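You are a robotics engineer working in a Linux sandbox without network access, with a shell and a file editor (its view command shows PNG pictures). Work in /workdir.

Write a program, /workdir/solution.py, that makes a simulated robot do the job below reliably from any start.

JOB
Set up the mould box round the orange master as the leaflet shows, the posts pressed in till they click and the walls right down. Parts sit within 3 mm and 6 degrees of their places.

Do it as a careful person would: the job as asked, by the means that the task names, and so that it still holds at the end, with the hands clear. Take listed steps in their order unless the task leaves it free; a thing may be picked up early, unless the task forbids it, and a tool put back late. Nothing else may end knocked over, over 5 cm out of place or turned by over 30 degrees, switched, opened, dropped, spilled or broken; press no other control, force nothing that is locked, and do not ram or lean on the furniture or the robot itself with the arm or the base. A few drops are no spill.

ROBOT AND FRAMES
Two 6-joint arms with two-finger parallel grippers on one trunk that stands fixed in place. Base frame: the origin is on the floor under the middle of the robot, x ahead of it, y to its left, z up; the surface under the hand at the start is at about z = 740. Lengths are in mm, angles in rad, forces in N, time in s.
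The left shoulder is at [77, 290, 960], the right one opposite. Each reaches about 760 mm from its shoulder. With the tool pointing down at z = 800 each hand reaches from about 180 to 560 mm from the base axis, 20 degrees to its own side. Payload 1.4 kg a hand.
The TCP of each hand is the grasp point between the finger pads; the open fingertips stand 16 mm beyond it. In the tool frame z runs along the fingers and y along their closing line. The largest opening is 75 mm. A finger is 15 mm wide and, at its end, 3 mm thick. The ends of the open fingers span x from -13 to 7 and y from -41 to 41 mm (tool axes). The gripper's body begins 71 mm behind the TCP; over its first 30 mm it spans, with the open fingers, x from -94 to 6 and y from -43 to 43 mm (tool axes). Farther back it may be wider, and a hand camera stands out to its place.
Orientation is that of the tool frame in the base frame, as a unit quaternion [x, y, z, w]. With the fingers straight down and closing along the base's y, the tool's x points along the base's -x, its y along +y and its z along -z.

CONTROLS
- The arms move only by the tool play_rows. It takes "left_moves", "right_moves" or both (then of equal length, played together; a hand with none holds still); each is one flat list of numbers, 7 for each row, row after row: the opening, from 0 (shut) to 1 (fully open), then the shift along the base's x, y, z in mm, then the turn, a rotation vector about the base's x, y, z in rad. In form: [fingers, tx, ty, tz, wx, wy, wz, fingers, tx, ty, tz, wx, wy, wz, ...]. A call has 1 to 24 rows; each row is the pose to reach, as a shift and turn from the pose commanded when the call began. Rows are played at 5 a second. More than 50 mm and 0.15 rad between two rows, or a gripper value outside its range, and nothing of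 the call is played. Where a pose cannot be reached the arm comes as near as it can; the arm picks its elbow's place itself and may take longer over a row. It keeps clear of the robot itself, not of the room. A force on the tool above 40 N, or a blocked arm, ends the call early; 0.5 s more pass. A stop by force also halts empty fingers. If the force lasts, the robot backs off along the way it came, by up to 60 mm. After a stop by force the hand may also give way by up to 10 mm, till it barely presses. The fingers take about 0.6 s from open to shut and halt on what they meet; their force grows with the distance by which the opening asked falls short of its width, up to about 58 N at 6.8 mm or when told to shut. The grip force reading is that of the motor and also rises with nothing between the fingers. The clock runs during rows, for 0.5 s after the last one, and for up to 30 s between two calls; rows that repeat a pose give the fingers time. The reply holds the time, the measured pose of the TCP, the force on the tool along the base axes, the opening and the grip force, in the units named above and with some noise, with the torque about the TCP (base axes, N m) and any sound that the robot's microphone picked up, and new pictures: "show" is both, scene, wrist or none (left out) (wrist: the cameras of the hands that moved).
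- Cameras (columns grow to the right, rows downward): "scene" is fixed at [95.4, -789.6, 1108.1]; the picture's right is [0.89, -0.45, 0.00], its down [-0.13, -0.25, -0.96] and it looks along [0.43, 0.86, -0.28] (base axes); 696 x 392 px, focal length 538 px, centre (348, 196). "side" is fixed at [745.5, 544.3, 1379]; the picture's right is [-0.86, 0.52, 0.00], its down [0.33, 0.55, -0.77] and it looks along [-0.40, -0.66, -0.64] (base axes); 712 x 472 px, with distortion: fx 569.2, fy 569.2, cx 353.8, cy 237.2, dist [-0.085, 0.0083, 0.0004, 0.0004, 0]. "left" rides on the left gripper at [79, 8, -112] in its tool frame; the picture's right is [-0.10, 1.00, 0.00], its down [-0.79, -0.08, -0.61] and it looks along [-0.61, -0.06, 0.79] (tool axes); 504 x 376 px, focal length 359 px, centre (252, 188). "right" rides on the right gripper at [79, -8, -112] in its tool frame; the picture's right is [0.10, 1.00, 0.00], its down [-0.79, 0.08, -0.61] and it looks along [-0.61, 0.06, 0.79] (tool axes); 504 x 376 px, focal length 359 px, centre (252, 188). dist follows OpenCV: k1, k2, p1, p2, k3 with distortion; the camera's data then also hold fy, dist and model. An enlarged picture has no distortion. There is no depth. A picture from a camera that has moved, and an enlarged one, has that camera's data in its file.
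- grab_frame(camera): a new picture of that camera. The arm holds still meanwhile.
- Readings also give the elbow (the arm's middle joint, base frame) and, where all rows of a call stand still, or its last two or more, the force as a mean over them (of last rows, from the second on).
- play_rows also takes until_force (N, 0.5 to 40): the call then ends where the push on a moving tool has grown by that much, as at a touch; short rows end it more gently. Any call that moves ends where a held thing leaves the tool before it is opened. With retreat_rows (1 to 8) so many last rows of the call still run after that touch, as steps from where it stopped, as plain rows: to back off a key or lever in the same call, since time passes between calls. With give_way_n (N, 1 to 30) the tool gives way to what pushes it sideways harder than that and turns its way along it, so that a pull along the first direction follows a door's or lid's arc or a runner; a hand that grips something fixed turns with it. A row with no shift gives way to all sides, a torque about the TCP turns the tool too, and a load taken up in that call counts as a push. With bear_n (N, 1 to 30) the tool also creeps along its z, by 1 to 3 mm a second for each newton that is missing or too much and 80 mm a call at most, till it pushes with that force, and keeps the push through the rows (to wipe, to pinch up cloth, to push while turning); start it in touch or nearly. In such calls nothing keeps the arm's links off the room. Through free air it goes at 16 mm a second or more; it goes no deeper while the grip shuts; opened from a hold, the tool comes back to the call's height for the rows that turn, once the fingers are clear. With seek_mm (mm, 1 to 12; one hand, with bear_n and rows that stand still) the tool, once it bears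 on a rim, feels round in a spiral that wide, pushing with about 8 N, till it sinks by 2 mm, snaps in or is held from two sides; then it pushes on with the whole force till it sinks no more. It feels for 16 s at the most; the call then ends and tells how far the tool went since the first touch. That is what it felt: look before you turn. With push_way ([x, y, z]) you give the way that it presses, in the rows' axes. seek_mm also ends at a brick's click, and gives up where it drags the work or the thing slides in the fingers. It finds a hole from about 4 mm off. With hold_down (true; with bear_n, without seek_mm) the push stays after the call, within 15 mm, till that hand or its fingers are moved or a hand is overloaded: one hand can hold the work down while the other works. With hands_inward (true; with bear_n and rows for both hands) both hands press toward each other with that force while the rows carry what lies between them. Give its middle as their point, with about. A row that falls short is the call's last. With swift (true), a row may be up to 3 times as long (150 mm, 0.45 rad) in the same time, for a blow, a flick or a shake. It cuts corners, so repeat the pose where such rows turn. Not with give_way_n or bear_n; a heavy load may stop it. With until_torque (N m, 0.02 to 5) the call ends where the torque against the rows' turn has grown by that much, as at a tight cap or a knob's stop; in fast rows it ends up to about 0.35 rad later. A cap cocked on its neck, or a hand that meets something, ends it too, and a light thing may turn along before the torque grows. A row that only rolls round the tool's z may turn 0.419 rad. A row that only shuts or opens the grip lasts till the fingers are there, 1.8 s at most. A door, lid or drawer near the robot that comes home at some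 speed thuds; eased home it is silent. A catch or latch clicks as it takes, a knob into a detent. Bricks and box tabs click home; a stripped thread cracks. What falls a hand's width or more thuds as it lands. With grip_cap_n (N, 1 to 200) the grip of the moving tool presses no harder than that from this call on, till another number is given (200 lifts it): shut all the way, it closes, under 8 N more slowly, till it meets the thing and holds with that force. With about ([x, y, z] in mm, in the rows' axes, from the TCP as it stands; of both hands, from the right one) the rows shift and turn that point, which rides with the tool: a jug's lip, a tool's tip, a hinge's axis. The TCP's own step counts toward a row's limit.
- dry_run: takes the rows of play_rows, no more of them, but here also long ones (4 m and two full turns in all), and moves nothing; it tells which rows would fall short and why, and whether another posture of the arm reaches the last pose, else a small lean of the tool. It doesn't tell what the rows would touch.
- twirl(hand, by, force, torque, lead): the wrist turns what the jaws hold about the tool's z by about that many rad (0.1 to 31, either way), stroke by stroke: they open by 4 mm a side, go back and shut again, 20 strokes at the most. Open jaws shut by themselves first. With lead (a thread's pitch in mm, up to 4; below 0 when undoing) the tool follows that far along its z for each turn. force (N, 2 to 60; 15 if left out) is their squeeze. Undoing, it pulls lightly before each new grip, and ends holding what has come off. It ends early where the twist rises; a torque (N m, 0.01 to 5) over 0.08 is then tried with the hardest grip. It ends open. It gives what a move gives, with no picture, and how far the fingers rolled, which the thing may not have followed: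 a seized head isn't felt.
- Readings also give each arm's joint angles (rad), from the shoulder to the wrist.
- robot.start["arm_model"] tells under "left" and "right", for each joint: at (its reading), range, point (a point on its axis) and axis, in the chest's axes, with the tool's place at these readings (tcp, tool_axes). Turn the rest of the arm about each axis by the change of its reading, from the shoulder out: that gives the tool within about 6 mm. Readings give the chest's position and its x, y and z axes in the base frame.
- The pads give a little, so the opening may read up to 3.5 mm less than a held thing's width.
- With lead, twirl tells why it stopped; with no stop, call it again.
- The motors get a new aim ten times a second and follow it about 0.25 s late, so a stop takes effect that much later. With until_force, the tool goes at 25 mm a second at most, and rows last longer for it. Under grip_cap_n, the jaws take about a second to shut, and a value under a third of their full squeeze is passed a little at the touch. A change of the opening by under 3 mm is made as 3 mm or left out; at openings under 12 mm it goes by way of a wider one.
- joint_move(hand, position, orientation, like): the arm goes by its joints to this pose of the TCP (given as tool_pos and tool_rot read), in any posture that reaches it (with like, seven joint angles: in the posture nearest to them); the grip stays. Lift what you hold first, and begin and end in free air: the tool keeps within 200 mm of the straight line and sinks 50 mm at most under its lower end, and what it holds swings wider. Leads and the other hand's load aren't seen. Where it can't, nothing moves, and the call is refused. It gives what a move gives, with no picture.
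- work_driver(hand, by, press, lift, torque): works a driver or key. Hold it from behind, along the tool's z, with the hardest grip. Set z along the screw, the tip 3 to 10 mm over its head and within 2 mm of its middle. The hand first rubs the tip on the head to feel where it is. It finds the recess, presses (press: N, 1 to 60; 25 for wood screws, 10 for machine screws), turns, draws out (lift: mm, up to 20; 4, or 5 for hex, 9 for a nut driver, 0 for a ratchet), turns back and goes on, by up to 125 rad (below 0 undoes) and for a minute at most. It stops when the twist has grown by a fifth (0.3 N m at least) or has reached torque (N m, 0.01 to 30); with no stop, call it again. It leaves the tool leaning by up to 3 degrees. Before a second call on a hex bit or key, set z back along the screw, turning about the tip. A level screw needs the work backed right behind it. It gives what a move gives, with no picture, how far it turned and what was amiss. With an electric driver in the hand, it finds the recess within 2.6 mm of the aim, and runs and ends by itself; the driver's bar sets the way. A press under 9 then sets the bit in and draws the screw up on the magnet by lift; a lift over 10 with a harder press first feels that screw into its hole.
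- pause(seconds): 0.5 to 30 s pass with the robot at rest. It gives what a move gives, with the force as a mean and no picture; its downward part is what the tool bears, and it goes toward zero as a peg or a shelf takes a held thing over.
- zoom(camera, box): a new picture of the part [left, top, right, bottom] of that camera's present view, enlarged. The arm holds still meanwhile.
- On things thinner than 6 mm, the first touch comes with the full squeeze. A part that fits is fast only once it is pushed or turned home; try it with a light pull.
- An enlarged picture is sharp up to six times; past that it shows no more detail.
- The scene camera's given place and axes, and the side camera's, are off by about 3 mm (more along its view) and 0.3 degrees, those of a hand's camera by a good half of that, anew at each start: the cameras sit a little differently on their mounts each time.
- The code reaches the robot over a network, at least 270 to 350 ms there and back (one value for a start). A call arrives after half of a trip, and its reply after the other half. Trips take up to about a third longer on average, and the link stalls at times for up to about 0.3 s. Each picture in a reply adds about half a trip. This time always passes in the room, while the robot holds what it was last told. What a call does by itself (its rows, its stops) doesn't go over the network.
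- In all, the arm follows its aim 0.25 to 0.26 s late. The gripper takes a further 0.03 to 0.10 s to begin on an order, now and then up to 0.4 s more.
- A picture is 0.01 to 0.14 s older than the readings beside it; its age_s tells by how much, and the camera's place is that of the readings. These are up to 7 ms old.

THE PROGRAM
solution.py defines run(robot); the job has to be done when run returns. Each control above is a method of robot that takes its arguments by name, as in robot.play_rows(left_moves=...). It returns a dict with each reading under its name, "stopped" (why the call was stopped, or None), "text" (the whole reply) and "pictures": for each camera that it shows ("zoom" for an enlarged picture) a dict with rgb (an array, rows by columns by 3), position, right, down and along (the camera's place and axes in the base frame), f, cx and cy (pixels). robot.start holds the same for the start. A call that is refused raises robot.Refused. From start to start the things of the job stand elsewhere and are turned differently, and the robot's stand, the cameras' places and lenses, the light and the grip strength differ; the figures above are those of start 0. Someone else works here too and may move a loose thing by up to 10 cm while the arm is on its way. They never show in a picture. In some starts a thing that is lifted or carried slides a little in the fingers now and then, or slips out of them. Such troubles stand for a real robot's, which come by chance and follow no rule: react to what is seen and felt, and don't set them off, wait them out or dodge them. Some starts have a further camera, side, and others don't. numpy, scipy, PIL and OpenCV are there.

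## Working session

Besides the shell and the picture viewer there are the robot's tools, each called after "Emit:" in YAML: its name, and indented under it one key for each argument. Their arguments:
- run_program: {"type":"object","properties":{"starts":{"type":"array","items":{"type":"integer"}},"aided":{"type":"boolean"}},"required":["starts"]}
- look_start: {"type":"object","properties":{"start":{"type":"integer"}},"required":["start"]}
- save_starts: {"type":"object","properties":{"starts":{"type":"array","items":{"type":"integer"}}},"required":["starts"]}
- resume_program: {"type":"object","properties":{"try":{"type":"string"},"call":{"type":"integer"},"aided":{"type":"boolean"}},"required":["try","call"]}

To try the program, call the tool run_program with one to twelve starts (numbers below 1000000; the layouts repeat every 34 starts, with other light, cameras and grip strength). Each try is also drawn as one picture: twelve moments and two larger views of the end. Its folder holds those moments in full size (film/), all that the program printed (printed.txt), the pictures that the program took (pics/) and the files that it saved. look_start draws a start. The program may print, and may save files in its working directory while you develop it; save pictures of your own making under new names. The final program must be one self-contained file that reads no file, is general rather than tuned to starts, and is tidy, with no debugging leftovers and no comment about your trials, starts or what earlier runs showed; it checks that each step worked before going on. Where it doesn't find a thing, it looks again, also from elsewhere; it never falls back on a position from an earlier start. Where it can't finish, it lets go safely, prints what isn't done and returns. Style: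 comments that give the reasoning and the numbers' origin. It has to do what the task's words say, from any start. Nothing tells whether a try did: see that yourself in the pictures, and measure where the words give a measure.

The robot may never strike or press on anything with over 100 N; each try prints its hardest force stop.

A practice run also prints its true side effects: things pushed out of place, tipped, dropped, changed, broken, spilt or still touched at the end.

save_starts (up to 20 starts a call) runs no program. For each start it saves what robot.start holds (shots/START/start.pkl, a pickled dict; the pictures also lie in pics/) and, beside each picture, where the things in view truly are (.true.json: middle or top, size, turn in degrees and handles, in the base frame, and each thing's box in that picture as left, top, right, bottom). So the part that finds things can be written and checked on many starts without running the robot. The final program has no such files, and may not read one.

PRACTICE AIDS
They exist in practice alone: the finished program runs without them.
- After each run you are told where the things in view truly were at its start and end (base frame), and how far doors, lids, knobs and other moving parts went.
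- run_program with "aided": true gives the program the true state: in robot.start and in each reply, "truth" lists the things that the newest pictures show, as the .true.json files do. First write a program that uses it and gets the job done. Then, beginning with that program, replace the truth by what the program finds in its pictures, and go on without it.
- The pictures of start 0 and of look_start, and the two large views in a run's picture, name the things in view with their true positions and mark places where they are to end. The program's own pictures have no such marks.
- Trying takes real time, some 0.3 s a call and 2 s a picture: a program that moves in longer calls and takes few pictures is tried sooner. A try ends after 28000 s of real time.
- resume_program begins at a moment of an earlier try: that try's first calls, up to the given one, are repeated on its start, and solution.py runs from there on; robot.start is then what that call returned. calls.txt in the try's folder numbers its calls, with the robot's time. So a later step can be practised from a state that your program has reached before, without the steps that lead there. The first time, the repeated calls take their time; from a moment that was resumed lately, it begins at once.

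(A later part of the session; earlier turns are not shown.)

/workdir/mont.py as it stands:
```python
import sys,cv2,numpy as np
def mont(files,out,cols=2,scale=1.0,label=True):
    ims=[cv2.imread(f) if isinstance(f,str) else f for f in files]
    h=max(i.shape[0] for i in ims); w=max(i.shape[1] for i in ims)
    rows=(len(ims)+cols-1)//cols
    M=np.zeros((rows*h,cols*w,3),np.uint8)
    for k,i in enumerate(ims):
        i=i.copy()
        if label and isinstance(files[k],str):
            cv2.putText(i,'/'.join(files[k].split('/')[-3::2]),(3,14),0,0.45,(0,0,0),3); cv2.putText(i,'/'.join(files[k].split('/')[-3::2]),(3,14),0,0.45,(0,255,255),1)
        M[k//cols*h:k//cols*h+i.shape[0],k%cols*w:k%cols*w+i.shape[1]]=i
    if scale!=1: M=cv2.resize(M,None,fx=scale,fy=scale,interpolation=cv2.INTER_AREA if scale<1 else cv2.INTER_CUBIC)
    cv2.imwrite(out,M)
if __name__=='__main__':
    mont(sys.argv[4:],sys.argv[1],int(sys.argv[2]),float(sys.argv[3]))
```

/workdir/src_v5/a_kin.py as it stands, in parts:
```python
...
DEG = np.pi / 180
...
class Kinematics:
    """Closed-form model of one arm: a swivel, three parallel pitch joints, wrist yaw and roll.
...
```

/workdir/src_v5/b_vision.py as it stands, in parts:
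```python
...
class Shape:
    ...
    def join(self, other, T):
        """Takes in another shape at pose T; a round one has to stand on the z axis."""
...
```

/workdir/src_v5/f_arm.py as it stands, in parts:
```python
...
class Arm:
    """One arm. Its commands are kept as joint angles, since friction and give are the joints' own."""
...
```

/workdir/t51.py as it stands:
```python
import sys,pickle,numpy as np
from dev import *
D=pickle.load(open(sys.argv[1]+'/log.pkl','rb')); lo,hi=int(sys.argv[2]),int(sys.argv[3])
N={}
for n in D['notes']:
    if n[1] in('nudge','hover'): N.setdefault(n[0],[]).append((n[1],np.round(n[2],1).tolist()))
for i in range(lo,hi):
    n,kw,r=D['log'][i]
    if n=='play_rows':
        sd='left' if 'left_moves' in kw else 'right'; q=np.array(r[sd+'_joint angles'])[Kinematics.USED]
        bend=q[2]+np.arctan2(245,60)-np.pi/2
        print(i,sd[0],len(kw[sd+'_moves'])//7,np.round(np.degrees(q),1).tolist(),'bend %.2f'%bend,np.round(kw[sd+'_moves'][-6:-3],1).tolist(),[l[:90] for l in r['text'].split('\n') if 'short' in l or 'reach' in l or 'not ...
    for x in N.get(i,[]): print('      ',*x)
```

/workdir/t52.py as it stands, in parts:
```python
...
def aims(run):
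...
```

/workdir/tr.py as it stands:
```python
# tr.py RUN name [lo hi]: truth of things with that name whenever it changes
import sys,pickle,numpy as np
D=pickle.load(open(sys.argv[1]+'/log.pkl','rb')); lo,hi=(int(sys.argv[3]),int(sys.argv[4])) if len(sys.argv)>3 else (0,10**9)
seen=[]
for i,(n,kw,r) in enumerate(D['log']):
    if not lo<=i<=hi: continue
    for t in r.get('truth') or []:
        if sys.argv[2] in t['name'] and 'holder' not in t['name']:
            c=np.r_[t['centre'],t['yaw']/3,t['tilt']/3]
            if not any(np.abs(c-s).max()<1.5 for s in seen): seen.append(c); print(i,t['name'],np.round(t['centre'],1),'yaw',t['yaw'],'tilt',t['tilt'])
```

```bash
cd /workdir; export OMP_NUM_THREADS=1 OPENBLAS_NUM_THREADS=1; python3 nl.py runs/021_start129 628 720 move,joint,placed,pressed | cut -c1-200; python3 tr.py runs/021_start129 "white wall" 630 700 | head -30; python3 t51.py runs/021_start129 545 592 | cut -c1-170
```

```text
632 joint white wall [0.47 0.69 0.56 0.5 ] 2 [-0.1 -0.  -0.  -0.   0.   0. ] ERR [0.2 0.6 0. ]
636 joint white wall [0.46 0.54 0.53] 1 [ 0.1 -0.2  0.3 -0.4 -0.3  0. ] ERR [-0.3  1.3  0.7]
636 pressed [-0.9 -2.7  0.6 -2.5  1.4  0.5] False
642 joint white wall [0.68 0.49 0.51] 1 [-0.3  0.4  3.1  0.2 -0.2 -0.1] ERR [1.  0.1 4. ]
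642 placed white wall 0.68 [-0.3  0.4  3.7  0.2 -0.2 -0.1]
642 move white wall left 2.8 tilt 24 [  0. -42.]
646 joint white wall [0.69 0.55] 1 [-0.8  0.4 -0.2 -0.1 -0.3  0. ] ERR [1.7 0.2 3.7]
651 joint white wall [0.63 0.52] 1 [-0.3  0.4 -0.1  0.9  0.9 -0.2] ERR [ 0.2 -0.1 -0.2]
653 joint white wall [0.64 0.5 ] 1 [-0.3  0.3 -0.2  0.2  0.2 -0. ] ERR [ 0.7 -0.8  0.8]
653 pressed [-0.1 -0.2  1.7  1.3  1.6 -0.7] False
655 joint white wall [0.67 0.51] 1 [-0.4  0.3 -0.1  0.2  0.2 -0. ] ERR [ 0.6 -0.7  0.6]
655 pressed [-0.  -0.   1.6  1.6  1.3 -0.6] False
657 joint white wall [0.7 0.5] 1 [-0.3  0.2 -0.1  0.6  0.7 -0.1] ERR [ 1.4 -0.6 -0.1]
657 pressed [ 0.3 -0.3  0.9  2.   1.5 -0.7] False
662 joint white wall [0.71 0.56] 1 [-0.8  0.7  1.5  0.2 -0.   0.1] ERR [-0.6 -0.   2.5]
662 placed white wall 0.71 [-0.8  0.7  2.4  0.2 -0.   0.1]
662 move white wall left 2.8 tilt 24 [  0. -42.]
664 joint white wall [0.6  0.57] 1 [-1.1 -0.3  4.3 -0.3  0.5 -0.1] ERR [ 0.  -0.7  6.8]
669 joint white wall [0.67 0.51] 1 [-0.9  0.1 -0.5  0.3  1.1 -0. ] ERR [-1.  -2.3 -0.4]
671 joint white wall [0.7 0.5] 1 [-0.1  0.1  0.1  0.3  0.3 -0. ] ERR [-0.5 -1.3  0.5]
671 pressed [-1.1  0.1  1.5  1.1  1.  -0.7] False
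676 joint white wall [0.65 0.54] 1 [-1.3  1.3  1.8  1.   0.9 -0.3] ERR [-0.8  0.   3.4]
676 placed white wall 0.65 [-1.3  1.3  3.3  0.9  0.9 -0.3]
676 move white wall left 2.8 tilt 24 [  0. -42.]
678 joint white wall [0.55 0.57] 1 [-0.7  0.2  3.9  0.1 -0.1 -0.2] ERR [-0.3 -0.4  7.4]
683 joint white wall [0.69 0.51] 1 [-0.5 -0.1  0.2  0.2  1.  -0. ] ERR [-1.2 -1.5  0.1]
685 joint white wall [0.71 0.52] 1 [-0.1  0.2 -0.1  0.3  0.2 -0. ] ERR [-1.1 -1.6  0.4]
685 pressed [-2.   0.   1.4  0.8  1.7 -0.5] False
690 joint white wall [0.62 0.56] 1 [-1.3  1.4  1.8  0.8  0.7 -0.2] ERR [-0.9  0.2  3.2]
690 placed white wall 0.62 [-1.3  1.3  3.2  0.8  0.7 -0.2]
690 move white wall left 2.8 tilt 24 [  0. -42.]
692 joint white wall [0.55 0.55] 1 [-0.7  0.1  4.   0.   0.2 -0.2] ERR [-0.3 -0.3  7.4]
697 joint white wall [0.62 0.51] 1 [ 0.2 -0.1  0.1  0.2  0.2 -0.1] ERR [-1.1 -0.8  0.8]
699 joint white wall [0.72 0.5 ] 1 [-0.7 -0.3  0.  -0.1  1.   0. ] ERR [-1.9 -2.  -0.5]
699 pressed [-4.5  0.2 -0.3  0.1  4.9 -0.6] False
704 joint white wall [0.78 0.57] 1 [-0.3  1.   2.2  0.2 -0.3  0.1] ERR [-0.4  0.5  2.3]
704 placed white wall 0.78 [-0.3  1.   2.2  0.2 -0.3  0.1]
704 move white wall left 2.8 tilt 24 [  0. -42.]
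706 joint white wall [0.69 0.57] 1 [-0.8  0.3  0.8 -0.5  0.1  0.1] ERR [-0.3 -0.1  3.2]
711 joint white wall [0.6 0.5] 1 [-0.4  0.4 -0.3  0.8  0.9 -0.2] ERR [ 1.3 -0.2 -0.5]
713 joint white wall [0.72 0.49] 1 [-0.3  0.2 -0.1  0.1  0.2 -0. ] ERR [ 0.7 -0.6  0.3]
713 pressed [ 0.2 -0.1  1.1  1.   1.2 -0.6] False
718 joint white wall [0.75 0.55] 1 [-0.5  0.8  1.2  0.3 -0.1 -0.1] ERR [-0.3  0.2  2.3]
718 placed white wall 0.75 [-0.5  0.8  2.3  0.3 -0.  -0.1]
718 move white wall left 2.8 tilt 24 [  0. -42.]
720 joint white wall [0.65 0.57] 1 [-0.7  0.5  1.  -0.  -0.1 -0.2] ERR [-0.3 -0.1  3.4]
630 long white wall [492. -13. 807.] yaw -41.0 tilt 1
630 long white wall [437. -77. 782.] yaw 139.0 tilt 0
633 long white wall [492. -14. 791.] yaw -41.0 tilt 1
634 long white wall [492. -14. 782.] yaw -41.0 tilt 1
546 r 7 [16.3, 41.1, 95.6, 47.6, 99.0, -54.2] bend 1.43 [-1.4, 4.6, -30.8] []
       nudge [-0.7, -0.2, 1.6, -0.0, -0.2, -0.0]
547 r 3 [16.1, 40.9, 95.2, 48.7, 99.0, -54.0] bend 1.42 [4.6, -0.3, 11.0] []
548 r 1 [16.1, 40.9, 94.9, 49.2, 98.9, -53.8] bend 1.42 [0.0, 0.0, 0.0] []
549 r 7 [16.1, 40.4, 92.9, 52.4, 98.8, -53.8] bend 1.38 [2.4, -0.2, 18.7] []
550 r 17 [41.6, 59.2, 42.2, 74.8, 101.5, -98.9] bend 0.50 [69.3, 248.9, 62.4] []
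551 l 24 [5.5, 13.7, 87.9, 65.9, 59.4, -62.9] bend 1.29 [136.6, -230.7, 30.8] []
554 r 7 [42.7, 59.2, 44.4, 71.5, 104.6, -98.0] bend 0.53 [3.8, 3.7, 3.0] []
       hover [2.6, 3.3, -1.2, 0.3, 0.6, -0.5]
       nudge [2.6, 3.3, -1.2, 0.3, 0.6, -0.5]
557 r 3 [42.4, 58.5, 42.2, 73.5, 104.8, -98.3] bend 0.50 [4.6, -3.2, 16.4] []
       nudge [3.2, -1.3, 2.7, -0.2, 1.0, -0.5]
558 r 3 [42.4, 61.0, 39.7, 75.3, 103.7, -98.7] bend 0.45 [-4.0, -0.9, -29.4] []
       nudge [0.7, 2.8, -0.3, 0.1, 1.7, 0.0]
559 r 3 [42.4, 61.8, 38.0, 76.6, 103.9, -98.3] bend 0.42 [2.0, -0.8, 7.1] []
       nudge [0.6, 1.6, -0.1, -0.2, 1.8, -0.5]
560 r 3 [42.3, 62.2, 36.6, 77.5, 103.9, -98.3] bend 0.40 [0.6, 0.1, 0.9] []
       nudge [1.5, 0.7, 0.6, -0.3, 2.0, -0.6]
561 r 3 [42.3, 63.4, 35.1, 78.8, 103.8, -98.5] bend 0.37 [-2.2, -0.7, -5.4] []
       hover [-2.1, 1.5, -0.1, -0.8, 2.2, -0.2]
       nudge [-2.1, 1.5, -0.1, -0.8, 2.2, -0.2]
564 r 3 [42.2, 64.0, 33.7, 79.3, 104.0, -98.6] bend 0.35 [4.0, 0.5, 3.9] []
       nudge [0.7, 2.2, 0.3, -0.8, 2.0, -0.1]
565 r 3 [42.2, 63.8, 35.6, 77.8, 104.2, -98.5] bend 0.38 [1.5, 0.1, 5.5] []
       nudge [2.2, 2.2, -1.4, -0.7, 1.6, -0.3]
566 r 3 [42.2, 62.8, 35.5, 79.3, 104.1, -98.5] bend 0.38 [-5.9, -3.0, -0.9] []
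       nudge [-4.5, -3.1, 0.9, -1.3, 2.4, -0.3]
567 r 3 [42.2, 62.8, 37.3, 76.9, 104.2, -98.5] bend 0.41 [5.3, 3.4, 0.7] []
       nudge [1.0, 1.1, -1.0, -0.6, 1.6, -0.3]
568 r 3 [42.2, 62.3, 36.4, 77.7, 104.2, -98.6] bend 0.39 [-0.1, 1.4, 11.8] []
       hover [2.7, 0.2, -0.3, -0.7, 1.3, -0.1]
       nudge [2.7, 0.2, -0.3, -0.7, 1.3, -0.1]
571 r 3 [42.1, 62.5, 35.8, 78.3, 103.4, -98.7] bend 0.38 [-3.3, -0.5, -13.9] []
       nudge [0.3, 1.1, -0.4, -0.4, 1.8, -0.1]
572 r 3 [42.0, 63.1, 34.2, 78.7, 103.5, -98.2] bend 0.36 [2.6, -0.7, 1.3] []
       nudge [4.0, 2.4, 0.1, -0.3, 1.5, -0.9]
573 r 3 [41.9, 63.1, 33.2, 79.7, 102.8, -98.8] bend 0.34 [-1.5, 1.0, 4.6] []
       nudge [1.8, 2.9, 1.0, -0.1, 2.1, -0.3]
574 r 3 [41.9, 64.0, 33.4, 80.6, 102.8, -98.8] bend 0.34 [-3.4, -6.1, -12.2] []
       nudge [-3.0, -1.4, -1.2, -0.6, 2.6, -0.3]
575 r 3 [41.8, 64.2, 32.7, 80.9, 102.8, -98.9] bend 0.33 [3.4, 2.5, 7.6] []
       hover [-2.0, -1.6, -0.5, -0.6, 2.6, -0.2]
       nudge [-2.0, -1.6, -0.5, -0.6, 2.6, -0.2]
578 r 3 [41.8, 64.4, 31.8, 81.2, 102.7, -98.9] bend 0.31 [-0.4, 1.7, 0.3] []
       nudge [-0.9, 0.0, 0.1, -0.4, 2.6, -0.2]
579 r 3 [41.8, 65.6, 31.8, 82.5, 102.8, -99.0] bend 0.31 [-6.4, -7.1, -15.9] []
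       nudge [-6.6, -5.6, -2.4, -1.1, 3.2, -0.1]
580 r 3 [41.7, 65.3, 32.2, 81.7, 102.7, -98.9] bend 0.32 [1.3, 2.5, 6.1] []
       nudge [-3.8, -4.1, -2.3, -0.7, 2.9, -0.4]
581 r 3 [41.7, 65.5, 30.6, 82.2, 102.7, -98.9] bend 0.29 [1.6, 0.5, 1.7] []
       nudge [-1.4, -2.0, -1.0, -0.6, 2.8, -0.4]
582 r 3 [41.7, 65.4, 31.9, 81.4, 102.8, -99.0] bend 0.32 [0.6, 0.5, 1.3] []
       hover [-2.2, -2.5, -2.3, -0.4, 2.8, -0.4]
585 r 7 [41.7, 66.0, 31.3, 82.0, 102.7, -98.9] bend 0.31 [-4.1, -3.7, -27.7] []
586 r 24 [43.0, 57.6, 47.4, 70.7, 105.3, -97.9] bend 0.59 [2.0, 13.0, 21.0] []
587 r 2 [43.0, 57.6, 47.5, 70.7, 105.3, -97.9] bend 0.59 [0.0, 0.0, 0.0] []
588 r 10 [41.1, 58.3, 46.3, 71.2, 101.0, -99.8] bend 0.57 [1.1, -8.8, -34.1] []
591 r 7 [40.9, 59.0, 41.8, 74.7, 101.0, -100.0] bend 0.49 [3.0, -0.4, 45.7] []
```

```bash
cd /workdir; export OMP_NUM_THREADS=1 OPENBLAS_NUM_THREADS=1; python3 t52.py runs/021_start129 480 640 right | cut -c1-150; cat dev.py | head -30
```

```text
485 22 bend 0.54 aim-q [-0.3  0.5 -0.4  1.  -0.2 -0.4] model-read [ 0.3  0.  -0.1]
490 15 bend 0.96 aim-q [ 0.4 -0.3  1.7 -0.7  0.5 -0.6] model-read [-0.3 -0.2 -0.3]
492 7 bend 1.00 aim-q [ 0.2 -0.2  1.4 -0.5  0.2 -0.4] model-read [-0.3  0.5 -0.5]
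493 3 bend 0.98 aim-q [-0.  -1.   1.3 -0.5  0.5  0. ] model-read [0.1 0.7 0.3]
494 3 bend 0.98 aim-q [-0.  -0.1  1.3 -0.6  0.5  0. ] model-read [0.  0.4 0.1]
495 3 bend 0.98 aim-q [-0.  -0.2  1.5 -0.1  0.1  0. ] model-read [0.2 0.4 0. ]
496 3 bend 0.96 aim-q [-0.2 -0.4  1.2 -0.3  0.1 -0.3] model-read [0.2 0.4 0.7]
497 1 bend 0.96 aim-q [-0.2 -0.4  1.3 -0.6  0.2 -0.3] model-read [-0.1  0.4  0.6]
498 7 bend 0.90 aim-q [-0.  -1.9  1.2 -0.1  0.2 -0.1] model-read [ 0.  -0.2 -0.3]
499 24 bend 0.98 aim-q [ 0.5 -0.1  0.5  0.2 -0.   0.2] model-read [ 0.2 -0.3  0.3]
500 1 bend 0.98 aim-q [ 0.5 -0.1  0.4  0.2 -0.   0.2] model-read [-0.2 -0.5 -0.1]
505 8 bend 1.07 aim-q [ 0.4 -1.6  1.1 -0.5  0.1 -0.1] model-read [ 0.2 -0.3 -0.2]
508 3 bend 1.07 aim-q [ 0.  -1.5 -0.1  0.6 -0.8 -0.4] model-read [-0.2 -0.4 -0.2]
509 3 bend 1.07 aim-q [ 0.1 -0.1  0.   0.2 -0.5 -0.7] model-read [ 0.4  0.1 -0.1]
510 3 bend 1.07 aim-q [ 0.1 -1.   0.1  0.5 -0.2  0. ] model-read [0.4 0.1 0.1]
511 3 bend 1.06 aim-q [ 0.  -0.1  0.3  0.  -0.5 -0.5] model-read [-0.   0.2 -0.1]
512 3 bend 1.05 aim-q [ 0.1 -0.2  0.3  0.4  0.   0.2] model-read [ 0.  -0.2 -0.2]
515 3 bend 1.05 aim-q [ 0.  -0.2  0.2  0.4  0.  -0.5] model-read [-0.5 -0.1 -0.3]
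516 3 bend 1.05 aim-q [ 0.   0.  -0.   0.1  0.  -0.5] model-read [-0.2 -0.1 -0.3]
517 3 bend 1.05 aim-q [ 0.  -0.2  0.3  0.4  0.   0.1] model-read [0.4 0.2 0.2]
518 3 bend 1.05 aim-q [ 0.   0.  -0.   0.7  0.   0. ] model-read [0.4 0.2 0.3]
519 3 bend 1.04 aim-q [ 0.  -0.1  0.1  0.2  0.   0. ] model-read [-0.6  0.2 -0.2]
522 7 bend 1.04 aim-q [0.  0.2 0.4 0.3 0.  0. ] model-read [-0.3  0.1  0.1]
523 11 bend 1.10 aim-q [ 0.3 -1.8  1.6 -1.   0.3  0.3] model-read [ 0.  -0.1  0.1]
524 9 bend 1.08 aim-q [-0.4 -0.1  0.4  0.1 -0.3 -0.4] model-read [0.1 0.1 0.1]
527 10 bend 1.14 aim-q [-0.1 -0.4  0.8 -0.1 -0.4 -0.3] model-read [ 0.2  0.  -0.1]
528 6 bend 1.15 aim-q [-0.1 -0.   1.3 -1.1  0.3 -0.1] model-read [-0.1 -0.2 -0. ]
531 4 bend 1.15 aim-q [-0.1  0.  -0.  -0.1  0.1 -0.1] model-read [-0.4  0.4 -0.1]
532 1 bend 1.15 aim-q [-0.1  0.  -0.   0.1  0.1 -0.1] model-read [-0.4  0.4 -0.1]
533 7 bend 1.09 aim-q [ 0.1 -1.6  0.2  0.2  0.   0.1] model-read [ 0.2 -0.   0.2]
534 1 bend 1.09 aim-q [ 0.  -1.4  0.3  0.2 -0.1 -0.2] model-read [ 0.1 -0.   0.5]
539 22 bend 1.36 aim-q [-0.1  0.1  0.9 -0.2  0.5 -0.1] model-read [-0.6  0.2 -0.3]
544 6 bend 1.39 aim-q [ 0.1 -0.   1.1 -0.5  0.5 -0.1] model-read [-0.2 -0.3 -0. ]
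546 7 bend 1.43 aim-q [ 0.3 -0.1  1.2 -0.5  0.1  0.5] model-read [-0.1 -0.6 -0.4]
547 3 bend 1.42 aim-q [ 0.2 -1.1  0.4 -0.1 -0.   0.4] model-read [ 0.3 -0.1  0.2]
548 1 bend 1.42 aim-q [ 0.2 -1.1  0.7 -0.6  0.1  0.2] model-read [ 0.5 -0.2  0.3]
549 7 bend 1.38 aim-q [-0.  -2.1  0.6  0.   0.1  0. ] model-read [ 0.1  0.2 -0.1]
550 17 bend 0.50 aim-q [ 0.7 -1.2  2.  -0.9  0.8 -0.1] model-read [-0.  -0.3  0.1]
554 7 bend 0.53 aim-q [ 0.6 -2.8  3.3 -1.8  0.8  0.3] model-read [-0.  -0.4  0. ]
557 3 bend 0.50 aim-q [ 0.3 -2.3  2.2 -0.9  0.7 -0.3] model-read [ 0.1 -0.3 -0.3]
558 3 bend 0.45 aim-q [-0.  -0.6  2.5 -1.1  0.  -0.1] model-read [-0.   0.   0.1]
559 3 bend 0.42 aim-q [-0.  -0.8  1.7 -0.6  0.6  0.1] model-read [ 0.   0.6 -0.4]
560 3 bend 0.40 aim-q [ 0.1 -0.4  1.4 -0.3  0.7  0. ] model-read [ 0.2 -0.2  0.1]
561 3 bend 0.37 aim-q [-0.  -1.2  3.  -1.3  0.1 -0.4] model-read [ 0.4 -0.1  0.3]
564 3 bend 0.35 aim-q [ 0.1 -0.6  1.6 -0.5  0.8  0.1] model-read [-0.1  0.1  0.3]
565 3 bend 0.38 aim-q [-0.  -2.7  3.  -1.5  0.7 -0.1] model-read [-0.  -0.2 -0.2]
566 3 bend 0.38 aim-q [-0.  -1.8  3.2 -1.5  0.1  0. ] model-read [-0.2  0.3 -0.3]
567 3 bend 0.41 aim-q [-0.  -2.3  2.5 -1.5  0.4 -0. ] model-read [0.  0.4 0.1]
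568 3 bend 0.39 aim-q [-0.  -1.9  0.9 -0.2 -0.   0.1] model-read [-0.2  0.3  0.5]
571 3 bend 0.38 aim-q [ 0.1 -0.2  0.6  0.1  0.1  0.1] model-read [-0.3  0.3  0.2]
572 3 bend 0.36 aim-q [ 0.1 -0.6  1.6 -0.4  0.5  0.1] model-read [ 0.1 -0.   0.8]
573 3 bend 0.34 aim-q [ 0.1 -1.4  2.8 -1.   0.2 -0.2] model-read [-0.2 -0.3 -0.1]
574 3 bend 0.34 aim-q [-0.  -0.9  2.7 -0.9  0.6  0. ] model-read [-0.2  0.2 -0.1]
575 3 bend 0.33 aim-q [ 0.1 -1.5  2.5 -1.4  0.8  0.1] model-read [-0.6  0.4 -0.2]
578 3 bend 0.31 aim-q [-0.  -1.9  3.4 -1.8  0.1  0. ] model-read [-0.3  0.5 -0.2]
579 3 bend 0.31 aim-q [-0.  -1.2  3.4 -1.3  0.4 -0.4] model-read [-0.3  0.4 -0.4]
580 3 bend 0.32 aim-q [ 0.1 -1.7  3.  -1.   0.1  0.4] model-read [ 0.1  0.1 -0.3]
581 3 bend 0.29 aim-q [-0.  -2.1  4.7 -1.8 -0.   0. ] model-read [-0.3  0.1 -0.3]
582 3 bend 0.32 aim-q [-0.  -2.1  3.3 -1.2 -0.1  0.1] model-read [-0.2  0.   0.6]
585 7 bend 0.31 aim-q [-0.   0.5  4.  -1.8 -0.   0. ] model-read [ 0.1 -0.1 -0.1]
586 24 bend 0.59 aim-q [ 0.5 -0.4  2.4 -3.2  0.3  0.5] model-read [ 0.6 -0.2  0.3]
587 2 bend 0.59 aim-q [ 0.5 -0.4  2.3 -3.2  0.3  0.5] model-read [ 0.3 -0.7 -0.1]
588 10 bend 0.57 aim-q [-0.1  2.   3.1 -3.8 -1.1 -0.2] model-read [ 0.1 -0.4 -0.6]
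591 7 bend 0.49 aim-q [ 0.2 -0.7  1.6 -0.6 -0.   0.2] model-read [ 0.2 -0.3  0.2]
592 8 bend 0.37 aim-q [ 0.1 -0.9  1.5 -0.3  0.1  0. ] model-read [ 0.4 -0.3 -0.1]
594 6 bend 0.36 aim-q [-0.  -2.6  2.5 -1.5 -0.   0. ] model-read [-0.1 -0.2  0. ]
597 5 bend 0.37 aim-q [ 0.4 -0.5  2.4 -1.2  0.   0.2] model-read [ 0.3 -0.   0.3]
601 11 bend 0.56 aim-q [ 0.5 -2.   1.9 -0.7  1.1  0.4] model-read [-0.2  0.8 -0.1]
604 3 bend 0.55 aim-q [ 0.1 -1.7  0.2  0.1 -0.1 -0.3] model-read [-0.3  0.1 -0.3]
605 3 bend 0.54 aim-q [ 0.1 -0.1  0.8 -0.   0.1 -0.2] model-read [ 0.2  0.2 -0.6]
606 3 bend 0.52 aim-q [ 0.2 -0.7  1.3 -0.5 -0.1  0.2] model-read [ 0.1 -0.4 -0.1]
607 3 bend 0.50 aim-q [ 0.4 -0.3  1.  -0.3  0.7  0.1] model-read [-0.6  0.2  0. ]
608 3 bend 0.45 aim-q [ 0.2 -1.5  2.6 -1.1  0.1 -0.4] model-read [-0.1 -0.1  0.3]
611 3 bend 0.41 aim-q [ 0.1 -1.   2.3 -0.6 -0.1  0. ] model-read [-0.2  0.2 -0.3]
612 3 bend 0.41 aim-q [ 0.1 -1.7  2.8 -1.1 -0.   0.1] model-read [-0.2  0.2 -0.2]
613 3 bend 0.35 aim-q [ 0.1 -1.6  3.4 -1.5  0.   0. ] model-read [0.6 0.3 0.6]
614 3 bend 0.32 aim-q [-0.  -2.1  4.8 -2.   0.1 -0.3] model-read [-0.1  0.4  0.2]
615 3 bend 0.36 aim-q [ 0.2 -2.4  2.8 -0.9  0.6  0.1] model-read [ 0.2 -0.  -0.4]
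618 11 bend 0.56 aim-q [ 0.5 -2.3  2.1 -1.2  0.9  0.3] model-read [-0.1  0.   0.1]
621 3 bend 0.54 aim-q [ 0.3 -1.9  1.1 -0.3  0.3 -0.1] model-read [-0.2  0.  -0.7]
622 3 bend 0.53 aim-q [ 0.8  0.5  0.4 -0.3  0.9  0.6] model-read [-0.  -0.1  0.2]
623 3 bend 0.51 aim-q [ 0.3 -0.9  1.2 -0.6 -0.1  0.1] model-read [ 0.3 -0.4 -0.1]
624 3 bend 0.48 aim-q [ 0.6 -0.3  2.2 -0.7  0.7  0.3] model-read [-0.1 -0.   0.2]
625 3 bend 0.45 aim-q [ 0.2 -0.6  1.5 -0.5  0.1 -0.1] model-read [-0.3  0.5  0.2]
628 7 bend 0.43 aim-q [ 0.2 -0.6  2.4 -0.6  0.3 -0.1] model-read [-0.2  0.3 -0.2]
629 18 bend 0.61 aim-q [ 0.7 -2.4  2.3 -1.3  0.9  0.3] model-read [ 0.2 -0.5  0.3]
630 9 bend 0.62 aim-q [-0.  -1.7  1.4 -0.1 -0.6 -0.3] model-read [ 0.  -0.   0.6]
633 11 bend 0.67 aim-q [ 0.4 -1.3  2.4 -2.3  0.9  0.3] model-read [ 0.  -0.3 -0.1]
634 8 bend 0.69 aim-q [ 0.2 -0.4  2.4 -1.3 -0.   0.2] model-read [ 0.3 -0.2  0.1]
637 4 bend 0.68 aim-q [-0.  -0.3  0.7 -0.7 -0.   0. ] model-read [-0.   0.3  0.3]
638 1 bend 0.68 aim-q [-0.  -0.4  0.8 -0.3 -0.   0. ] model-read [-0.2  0.2 -0.4]
639 7 bend 0.60 aim-q [ 0.1 -1.9  0.9 -0.2 -0.   0.1] model-read [-0.5 -0.3 -0.9]
640 1 bend 0.60 aim-q [ 0.1 -1.9  1.  -0.2 -0.   0.1] model-read [-0.3 -0.3 -0.7]
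import json,glob,pickle,hashlib,os,sys,time
from PIL import Image
from mont import mont
def load_src(*names):
    for n in (names or [f for f in sorted(glob.glob('/workdir/src/[a-z]_*.py'))]):
        exec(compile(open(n).read(),n,'exec'),globals())
load_src()
np.set_printoptions(precision=2,suppress=True,linewidth=190)
def load_pic(f):
    p=json.load(open(f[:-4]+'.json')); p['rgb']=np.array(Image.open(f).convert('RGB')); return p
def draw(view,items,scale=2,img=None,dot=1):
    im=cv2.resize(view.rgb[:,:,::-1],None,fx=scale,fy=scale,interpolation=cv2.INTER_CUBIC) if img is None else img
    for it in items:
        shape,T=it[:2]; cov=it[2] if len(it)>2 else (); col=it[3] if len(it)>3 else (0,255,0)
        p,t,w=visible_edges(view,shape,T,cov)
        for u in view.project(apply(T,p)):
            cv2.circle(im,tuple(np.round(((u+0.5)*scale-0.5)*16).astype(int)),int(16*dot),col,-1,cv2.LINE_AA,4)
    return im
def shape_fit(make,par,views,Ts,free,schedule=((12,2.0),(8,1.5),(4,1.0),(2.5,0.7),(2,0.7),(1.5,0.7)),prior=(30,0.1),covers=None,verbose=True):
    """fit shape parameters and one pose per view"""
    par=dict(par); Ts=[T.copy() for T in Ts]; n=len(free); T0=[T.copy() for T in Ts]; p0=dict(par)
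    for reach,sigma in schedule:
        S=make(**par); D=[make(**dict(par,**{k:par[k]+1e-3})) for k in free]
        data=[]
        for i,(v,T) in enumerate(zip(views,Ts)):
            eye=apply(inv(T),v.pose[:3,3]); P,Tn,W=S.edges(eye)
            p,t,w=visible_edges(v,S,T,covers[i] if covers else ())
            if len(p)==0: data.append(None); continue
            idx=np.array([np.abs(P-x).sum(1).argmin() for x in p])
            loc,px,nr=outline(v,T,p,t); J=twist_rows(v,loc,nr,T[:3,3])
```

```bash
cd /workdir; export OMP_NUM_THREADS=1 OPENBLAS_NUM_THREADS=1; cat > t53.py <<'E'
import sys,pickle,glob,numpy as np
from dev import *
rows=[]
for run in sorted(glob.glob('runs/01[5-9]_*')+glob.glob('runs/02*_*')):
    try: D=pickle.load(open(run+'/log.pkl','rb'))
    except Exception: continue
    cur=[]; kind=None; nud=0
    for n in D['notes']:
        i,k=n[:2]
        if k=='move': kind=n[2]; side=n[3]; cur=[]
        if k=='hover':
            j=i
            while D['log'][j][0]!='play_rows': j-=1
            cur.append((i,np.abs(n[2]).max()))
        if k=='sunk' and cur:
            j=i
            while D['log'][j][0]!='play_rows': j-=1
            sd='left' if 'left_moves' in D['log'][j][1] else 'right'
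            q=np.array(D['log'][cur[0][0]][2][sd+'_joint angles'])[Kinematics.USED]
            bend=q[2]+np.arctan2(245,60)-np.pi/2
            off=n[2]
            ok=off[2]<{'post':6,'master':6,'white wall':40,'blue wall':40,'bridge':5,'funnel':8}[kind]
            rows.append((bend,len(cur),cur[-1][1],ok,kind,run[5:],i)); cur=[]
b=np.array([r[0] for r in rows])
for lo,hi in((0,.5),(.5,.6),(.6,.7),(.7,.8),(.8,1),(1,1.3),(1.3,1.7),(1.7,3)):
    s=[r for r in rows if lo<=r[0]<hi]
    if s: print(lo,hi,len(s),'attempts %.1f'%np.mean([r[1] for r in s]),'unconverged %.2f'%np.mean([r[2]>1.4 for r in s]),'ok %.2f'%np.mean([r[3] for r in s]))
for r in rows:
    if r[0]<0.62 or r[2]>1.4: print('%.2f'%r[0],r[1],'%.1f'%r[2],*r[3:])
E
python3 t53.py
```

```text
Traceback (most recent call last):
  File "/workdir/t53.py", line 19, in <module>
    q=np.array(D['log'][cur[0][0]][2][sd+'_joint angles'])[Kinematics.USED]
               ~~~~~~~~~~~~~~~~~~~~~~^^^^^^^^^^^^^^^^^^^^
KeyError: 'left_joint angles'
```

```bash
cd /workdir; export OMP_NUM_THREADS=1 OPENBLAS_NUM_THREADS=1; cat > t54.py <<'E'
import sys,pickle,glob,numpy as np
from t52 import *
# radial offset (mm) of aim - q by run/arm and bend
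for run in sorted(glob.glob('runs/021_*')):
    A=aims(run); K=Kinematics(pickle.load(open(run+'/log.pkl','rb'))['log'][0][2],'left')
    for sd in('left','right'):
        R=[]
        for i,s,a,q,e,n in A:
            if s!=sd or np.abs(a-q).max()>5*DEG: continue
            bend=q[2]+np.arctan2(245,60)-np.pi/2
            R.append((bend,*np.degrees(a-q),i))
        R=np.array(R); out=[]
        for lo,hi in((0,.6),(.6,.9),(.9,1.3),(1.3,1.8),(1.8,3)):
            s=R[(R[:,0]>=lo)&(R[:,0]<hi)]
            out.append('%3d %s'%(len(s),' '.join('%4.1f'%v for v in np.median(s[:,2:5],0))) if len(s) else ' '*18)
        print(run[-3:],sd[0],' | '.join(out))
E
python3 t54.py
```

```text
114 l  17  0.5 -0.0 -0.2 |  56  0.0 -0.0 -0.0 |  28  0.6  0.1 -0.1 |  43 -0.0  0.1 -0.1 |  51  0.0  0.0 -0.2
114 r  15  0.4 -0.5  0.3 |  60  0.0 -0.1  0.0 |  59  0.6 -0.0 -0.0 |  47 -0.1 -0.0 -0.1 |   3 -0.8  0.5 -0.2
116 l   7  0.6 -0.3  0.1 |  27  0.6 -0.2 -0.0 |  50  0.7  0.1 -0.1 |  75  0.0  0.2 -0.2 |  67  0.1  0.1 -0.3
116 r   2  0.6 -0.2 -0.3 |  23  0.7  0.0  0.1 |  47  0.4  0.1 -0.0 |  37 -0.4  0.2 -0.3 |   9 -0.4  0.3 -0.4
118 l  19  0.5 -0.1 -0.1 |  58  0.1  0.1 -0.1 |  47  0.3  0.2 -0.1 |  53  0.1  0.3 -0.1 |   9 -0.3  0.4 -0.6
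118 r  12  0.7 -0.0 -0.2 |  47  0.2 -0.1  0.0 |  52  0.5  0.0  0.0 |  40 -0.2  0.1 -0.1 |   8  0.3  0.2 -0.7
119 l  24  0.7  0.2 -0.3 |  50  0.5  0.5 -0.4 |  75  0.1  0.3 -0.1 |  80  0.1  0.1 -0.1 |  16  0.0  0.1 -0.3
119 r   4 -0.4 -0.2  0.1 |  23  0.5 -0.1 -0.1 |  19  0.6 -0.2 -0.1 |  36 -0.5  0.0  0.3 |                   
123 l  12  0.4  0.1 -0.3 |  32  0.6 -0.2 -0.1 |  57  0.6  0.1 -0.1 | 108  0.2  0.1 -0.1 |  25 -0.0  0.1 -0.2
123 r   7  1.1 -1.1  0.5 |  10 -0.6 -0.2  0.1 |  67  0.4 -0.0  0.0 |  30 -0.4  0.3 -0.0 |   3 -0.4  0.2 -0.2
129 l  34  0.9 -0.7  0.5 |  53  0.5 -0.0 -0.1 | 196  0.3  0.0  0.1 |  57  0.0  0.3 -0.1 |   6  0.1  0.2 -0.5
129 r  65 -0.9  1.9 -0.6 |  35 -0.4  0.8 -0.3 | 131  0.0  0.1 -0.0 |  42 -0.7  0.4  0.0 |   2 -0.1  0.3 -0.1
131 l  32  0.1 -0.0  0.2 |  26  0.6 -0.1  0.0 |  29  0.5 -0.0 -0.1 |  53 -0.3  0.0 -0.1 |  26  0.1 -0.0 -0.5
131 r   8  0.3  0.3 -0.3 |  41  0.1  0.2 -0.2 |  73  0.3  0.3 -0.2 |  71  0.1  0.1 -0.0 |   5 -0.5  0.5 -0.1
132 l  15  0.5 -0.1  0.1 |  39  0.4 -0.1  0.1 |  55  0.5  0.1 -0.1 |  89 -0.0  0.0  0.0 |   7  0.1  0.2 -0.2
132 r  16  0.6 -0.0 -0.1 |  58  0.3  0.0 -0.1 |  39  0.3  0.0  0.0 |  21 -0.4  0.1 -0.1 |   2 -0.5  0.6 -0.5
134 l  17  0.4  0.1 -0.3 |  43  0.6 -0.1  0.1 |  53  0.6  0.1 -0.0 |  73  0.1  0.1 -0.0 |  23  0.5  0.2  0.1
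134 r  20  0.4 -0.1 -0.1 |  22 -0.1  0.1 -0.1 |  39  0.4  0.0 -0.1 |  26 -0.5  0.3  0.1 |   8  0.3  0.0 -0.7
135 l   4  0.9 -0.9  0.0 |  21  0.4  0.1 -0.1 |  29  0.6  0.2 -0.1 |  59  0.1  0.0 -0.1 |  42 -0.0  0.0 -0.2
135 r  18  0.4 -0.1 -0.2 |  25  0.7  0.2 -0.3 |  61  0.2 -0.1  0.0 |  76  0.1 -0.0 -0.1 |  13 -0.0  0.2  0.0
```

```bash
cd /workdir; export OMP_NUM_THREADS=1 OPENBLAS_NUM_THREADS=1; cat > t55.py <<'E'
import sys,pickle,glob,numpy as np
from t52 import *
run,side=sys.argv[1:3]
D=pickle.load(open(run+'/log.pkl','rb'))
print([ (i,kw['hand']) for i,(n,kw,r) in enumerate(D['log']) if n=='joint_move'])
A=[a for a in aims(run) if a[1]==side]; prev=None
line=''
for i,s,a,q,e,n in A:
    bend=q[2]+np.arctan2(245,60)-np.pi/2
    if prev is not None and n>5:
        lag=np.sign(q-prev)*Arm.LAG*(np.abs(q-prev)>0.3*DEG)
        d=a-q-lag
        line+='%d b%.1f r%+.1f t%+.1f | '%(i,bend,d[2]*258*np.sin(bend/2),np.degrees(d[0]))
    prev=q
print(line)
E
python3 t55.py runs/021_start129 right; python3 t55.py runs/021_start131 right | cut -c1-1500; sed -i "s/D\['log'\]\[cur\[0\]\[0\]\]\[2\]\[sd/D['log'][j][2][sd/" t53.py; python3 t53.py
```

```text
[(2, 'right'), (5, 'left'), (441, 'left'), (1013, 'right')]
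24 b0.6 r+0.7 t+0.3 | 26 b0.9 r+1.2 t-0.0 | 28 b1.0 r+0.1 t-0.0 | 30 b1.8 r+0.2 t-0.1 | 32 b0.6 r-0.6 t+0.0 | 34 b0.8 r+0.6 t+0.1 | 35 b0.8 r+0.7 t+0.0 | 37 b1.3 r-0.2 t+0.0 | 39 b1.5 r-0.1 t-0.1 | 111 b1.0 r+0.3 t+0.3 | 115 b0.5 r+1.0 t+0.1 | 117 b0.6 r-0.9 t-0.1 | 120 b0.6 r-2.1 t-0.2 | 123 b0.8 r-0.4 t-0.1 | 132 b0.5 r+0.9 t+0.0 | 139 b0.6 r-0.0 t+0.0 | 142 b0.5 r-0.1 t+0.1 | 146 b0.9 r-0.3 t-0.1 | 153 b0.9 r-0.8 t-0.0 | 157 b1.4 r+0.0 t+0.0 | 161 b1.2 r-1.6 t-0.1 | 164 b1.2 r-0.1 t-0.0 | 168 b1.5 r-0.6 t-0.3 | 173 b0.7 r+0.0 t+0.0 | 175 b1.5 r-0.1 t+0.0 | 192 b1.7 r-0.3 t-0.0 | 213 b0.6 r+1.3 t+0.1 | 217 b1.1 r-0.4 t-0.1 | 219 b1.2 r+0.1 t+0.0 | 221 b1.2 r-0.4 t-0.0 | 222 b1.1 r+1.4 t-0.0 | 228 b1.2 r-0.7 t+0.0 | 245 b1.2 r-0.9 t-0.0 | 246 b1.2 r-0.2 t-0.2 | 251 b1.2 r+0.0 t+0.1 | 257 b1.1 r-0.3 t+0.1 | 258 b1.2 r+0.8 t-0.0 | 260 b1.2 r-0.5 t-0.2 | 262 b1.3 r-0.5 t+0.4 | 264 b1.2 r-0.3 t+0.1 | 265 b0.5 r+0.5 t-0.0 | 269 b0.8 r+0.3 t-0.1 | 276 b0.8 r-0.3 t-0.0 | 277 b0.8 r+1.1 t-0.1 | 284 b0.7 r-0.5 t-0.0 | 286 b1.5 r+0.2 t-0.3 | 298 b1.1 r+0.5 t-0.0 | 299 b1.0 r-1.0 t+0.0 | 318 b1.4 r-0.4 t+0.2 | 319 b1.5 r+0.6 t-0.0 | 380 b0.6 r-0.1 t+0.2 | 385 b1.7 r-1.7 t-0.0 | 387 b1.7 r-0.2 t-0.4 | 389 b1.7 r-0.3 t-0.1 | 390 b1.2 r+0.7 t-0.0 | 396 b1.2 r-0.8 t+0.2 | 399 b1.2 r+0.3 t+0.1 | 400 b1.2 r+3.0 t+0.0 | 405 b1.2 r-0.1 t+0.2 | 411 b1.1 r-0.4 t-0.1 | 412 b1.2 r-0.2 t+0.0 | 414 b1.2 r-0.5 t+0.0 | 416 b1.3 r-0.3 t+0.2 | 420 b1.3 r+5.3 t+0.1 | 423 b1.2 r+0.6 t+0.0 | 425 b1.5 r-1.0 t-0.1 | 460 b2.1 r-1.7 t+0.5 | 485 b0.5 r+0.1 t-0.0 | 490 b1.0 r+2.5 t+0.2 | 492 b1.0 r+2.0 t-0.0 | 498 b0.9 r+3.2 t-0.0 | 499 b1.0 r+0.2 t+0.3 | 505 b1.1 r+1.6 t+0.1 | 522 b1.0 r+1.9 t+0.0 | 523 b1.1 r+2.8 t+0.1 | 524 b1.1 r+2.1 t-0.1 | 527 b1.1 r+0.8 t-0.1 | 528 b1.2 r+2.0 t-0.1 | 533 b1.1 r+1.5 t+0.1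 | 539 b1.4 r+1.3 t+0.2 | 544 b1.4 r+1.9 t+0.3 | 546 b1.4 r+2.3 t+0.3 | 549 b1.4 r+2.9 t-0.0 | 550 b0.5 r+2.7 t+0.5 | 554 b0.5 r+3.4 t+0.3 | 585 b0.3 r+3.0 t-0.0 | 586 b0.6 r+2.5 t+0.3 | 588 b0.6 r+4.5 t+0.2 | 591 b0.5 r+2.2 t+0.2 | 592 b0.4 r+1.6 t+0.1 | 594 b0.4 r+2.1 t-0.0 | 601 b0.6 r+1.8 t+0.2 | 618 b0.6 r+2.1 t+0.5 | 628 b0.4 r+2.8 t+0.2 | 629 b0.6 r+2.5 t+0.4 | 630 b0.6 r+1.3 t+0.2 | 633 b0.7 r+2.8 t+0.4 | 634 b0.7 r+2.9 t+0.2 | 639 b0.6 r+1.8 t+0.1 | 643 b1.1 r+2.4 t-0.1 | 644 b1.5 r+1.5 t-0.4 | 900 b1.7 r+0.4 t-0.1 | 922 b0.7 r+0.9 t-0.1 | 925 b0.9 r+0.8 t+0.1 | 927 b0.9 r+3.1 t+0.2 | 930 b0.9 r+3.1 t+0.0 | 931 b1.1 r+1.0 t+0.1 | 935 b1.4 r-0.2 t+0.1 | 945 b1.4 r+0.0 t+0.0 | 946 b1.4 r+2.7 t+0.1 | 947 b1.3 r-0.1 t+0.0 | 950 b1.3 r+1.8 t+0.2 | 951 b1.3 r+4.6 t+0.2 | 956 b1.2 r+0.8 t+0.1 | 961 b0.7 r+2.3 t-0.1 | 964 b1.4 r+0.1 t-0.1 | 966 b1.4 r+0.6 t+0.5 | 969 b1.4 r+2.3 t+0.1 | 970 b1.0 r+2.9 t+0.1 | 974 b1.1 r+0.9 t+0.2 | 983 b1.1 r-0.3 t+0.1 | 984 b1.2 r+2.1 t+0.0 | 985 b1.0 r-0.2 t+0.1 | 988 b1.0 r+1.4 t+0.5 | 989 b1.0 r+3.5 t+0.5 | 994 b1.0 r+0.1 t+0.1 | 999 b0.6 r+2.2 t+0.1 | 1003 b0.6 r+3.2 t-0.1 | 1005 b0.6 r+3.9 t+0.3 | 1011 b0.5 r+2.5 t+0.1 | 1012 b0.4 r+1.3 t+0.0 | 1014 b1.0 r-0.7 t+0.1 | 1020 b1.1 r+1.5 t-0.0 | 1023 b1.1 r-0.3 t+0.2 | 1024 b1.1 r+1.2 t+0.2 | 1027 b1.1 r+1.6 t-0.0 | 1032 b1.1 r-0.7 t+0.0 | 1036 b1.5 r+0.6 t-0.3 | 1046 b1.1 r-1.0 t+0.1 | 1047 b1.0 r+1.3 t+0.1 | 1066 b1.4 r+0.2 t-0.1 | 1067 b1.5 r+0.2 t-0.0 | 1075 b1.0 r+0.8 t-0.0 | 1078 b0.6 r+0.7 t+0.1 | 1080 b1.0 r-0.3 t-0.0 | 1083 b1.0 r+0.0 t+0.2 | 1085 b1.5 r-0.1 t+0.0 | 
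[(2, 'right'), (5, 'left'), (422, 'left'), (528, 'right'), (756, 'left')]
24 b1.0 r-0.5 t-0.0 | 26 b1.1 r+0.5 t+0.1 | 28 b1.2 r-0.0 t+0.0 | 30 b2.0 r-1.0 t-0.0 | 32 b0.9 r+0.0 t+0.1 | 34 b1.1 r-0.1 t+0.1 | 37 b1.4 r-1.5 t-0.1 | 39 b1.5 r-2.2 t-0.3 | 148 b1.0 r+0.3 t-0.0 | 160 b0.5 r+1.1 t-0.0 | 170 b0.8 r+0.8 t+0.0 | 181 b0.6 r+0.9 t-0.1 | 184 b0.8 r-0.8 t-0.0 | 194 b0.6 r+0.2 t-0.1 | 198 b0.6 r+0.0 t+0.0 | 201 b0.8 r+0.1 t-0.3 | 214 b1.3 r+0.3 t+0.1 | 217 b1.0 r-0.5 t+0.1 | 220 b1.4 r-1.3 t+0.0 | 230 b1.5 r-0.1 t+0.5 | 238 b0.5 r-0.4 t+0.3 | 240 b0.7 r-0.7 t+0.0 | 242 b1.5 r+1.1 t-0.4 | 246 b0.7 r-1.5 t+0.0 | 248 b0.9 r-0.4 t-0.0 | 251 b0.8 r+0.1 t-0.0 | 253 b1.5 r-1.0 t-0.0 | 264 b1.8 r+0.0 t-0.2 | 281 b0.7 r-1.1 t+0.1 | 287 b1.4 r-2.5 t+0.1 | 289 b1.4 r-1.4 t-0.1 | 292 b1.4 r-1.1 t+0.1 | 293 b1.6 r+0.1 t+0.0 | 299 b1.7 r+0.3 t-0.1 | 306 b1.7 r-0.0 t-0.1 | 307 b1.7 r+0.4 t-0.0 | 312 b1.7 r+1.6 t+0.1 | 318 b1.0 r-0.0 t-0.1 | 319 b0.9 r+2.4 t+0.0 | 323 b1.0 r+0.5 t+0.0 | 325 b1.0 r-1.7 t-0.1 | 326 b0.6 r+1.7 t-0.1 | 330 b0.9 r+0.0 t-0.1 | 336 b0.9 r+0.4 t-0.0 | 337 b0.9 r+1.3 t-0.4 | 344 b0.8 r-1.5 t-0.0 | 346 b1.5 r-0.6 t-0.1 | 359 b1.8 r+0.1 t-0.1 | 381 b0.9 r+2.4 t-0.1 | 383 b0.9 r-0.2 t+0.1 | 385 b1.0 r+1.2 t+0.1 | 387 b1.0 r+0.9 t+0.1 | 388 b1.3 r-0.4 t+0.0 | 393 b1.4 r-0.2 t-0.0 | 396 b1.4 r+0.3 t-0.0 | 404 b1.4 r-1.8 t+0.1 | 406 b1.5 r+1.8 t-0.4 | 443 b1.5 r+5.4 t+0.0 | 468 b0.9 r+3.4 t+0.3 | 470 b0.9 r+3.4 t+0.6 | 472 b1.0 r+3.1 t+0.5 | 476 b1.0 r+8.1 t+0.2 | 477 b1.0 r+9.6 t+0.2 | 480 b0.9 r+2.8 t+0.2 | 482 b1.5 r+2.3 t-0.5 | 493 b2.1 r+2.
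0 0.5 1 attempts 2.0 unconverged 0.00 ok 1.00
0.5 0.6 11 attempts 2.3 unconverged 0.09 ok 0.91
0.6 0.7 33 attempts 1.9 unconverged 0.03 ok 0.97
0.7 0.8 81 attempts 1.9 unconverged 0.01 ok 0.98
0.8 1 206 attempts 1.7 unconverged 0.00 ok 0.99
1 1.3 183 attempts 1.7 unconverged 0.00 ok 0.99
1.3 1.7 171 attempts 1.9 unconverged 0.01 ok 0.98
1.7 3 147 attempts 2.2 unconverged 0.00 ok 0.89
0.61 1 1.2 True post 015_start70 192
0.61 2 0.6 True post 015_start76 187
0.48 2 0.9 True bridge 016_start84 691
0.56 1 1.4 True blue wall 016_start85 608
0.55 2 0.9 True bridge 016_start87 614
1.69 5 3.5 False master 016_start88 953
0.60 2 1.3 True post 017_start76 201
0.74 5 3.3 True white wall 017_start76 641
0.57 2 1.0 True blue wall 017_start96 640
0.53 2 1.1 True blue wall 018_start81 693
0.51 2 1.3 True bridge 018_start81 748
0.60 2 0.9 True blue wall 018_start96 603
0.54 2 1.1 True bridge 020_start66 601
0.58 3 0.9 True blue wall 020_start85 1003
0.56 2 1.2 True bridge 020_start87 630
0.61 1 1.3 True blue wall 021_start119 546
0.57 5 2.8 False white wall 021_start129 590
0.62 5 1.4 True white wall 021_start129 632
```

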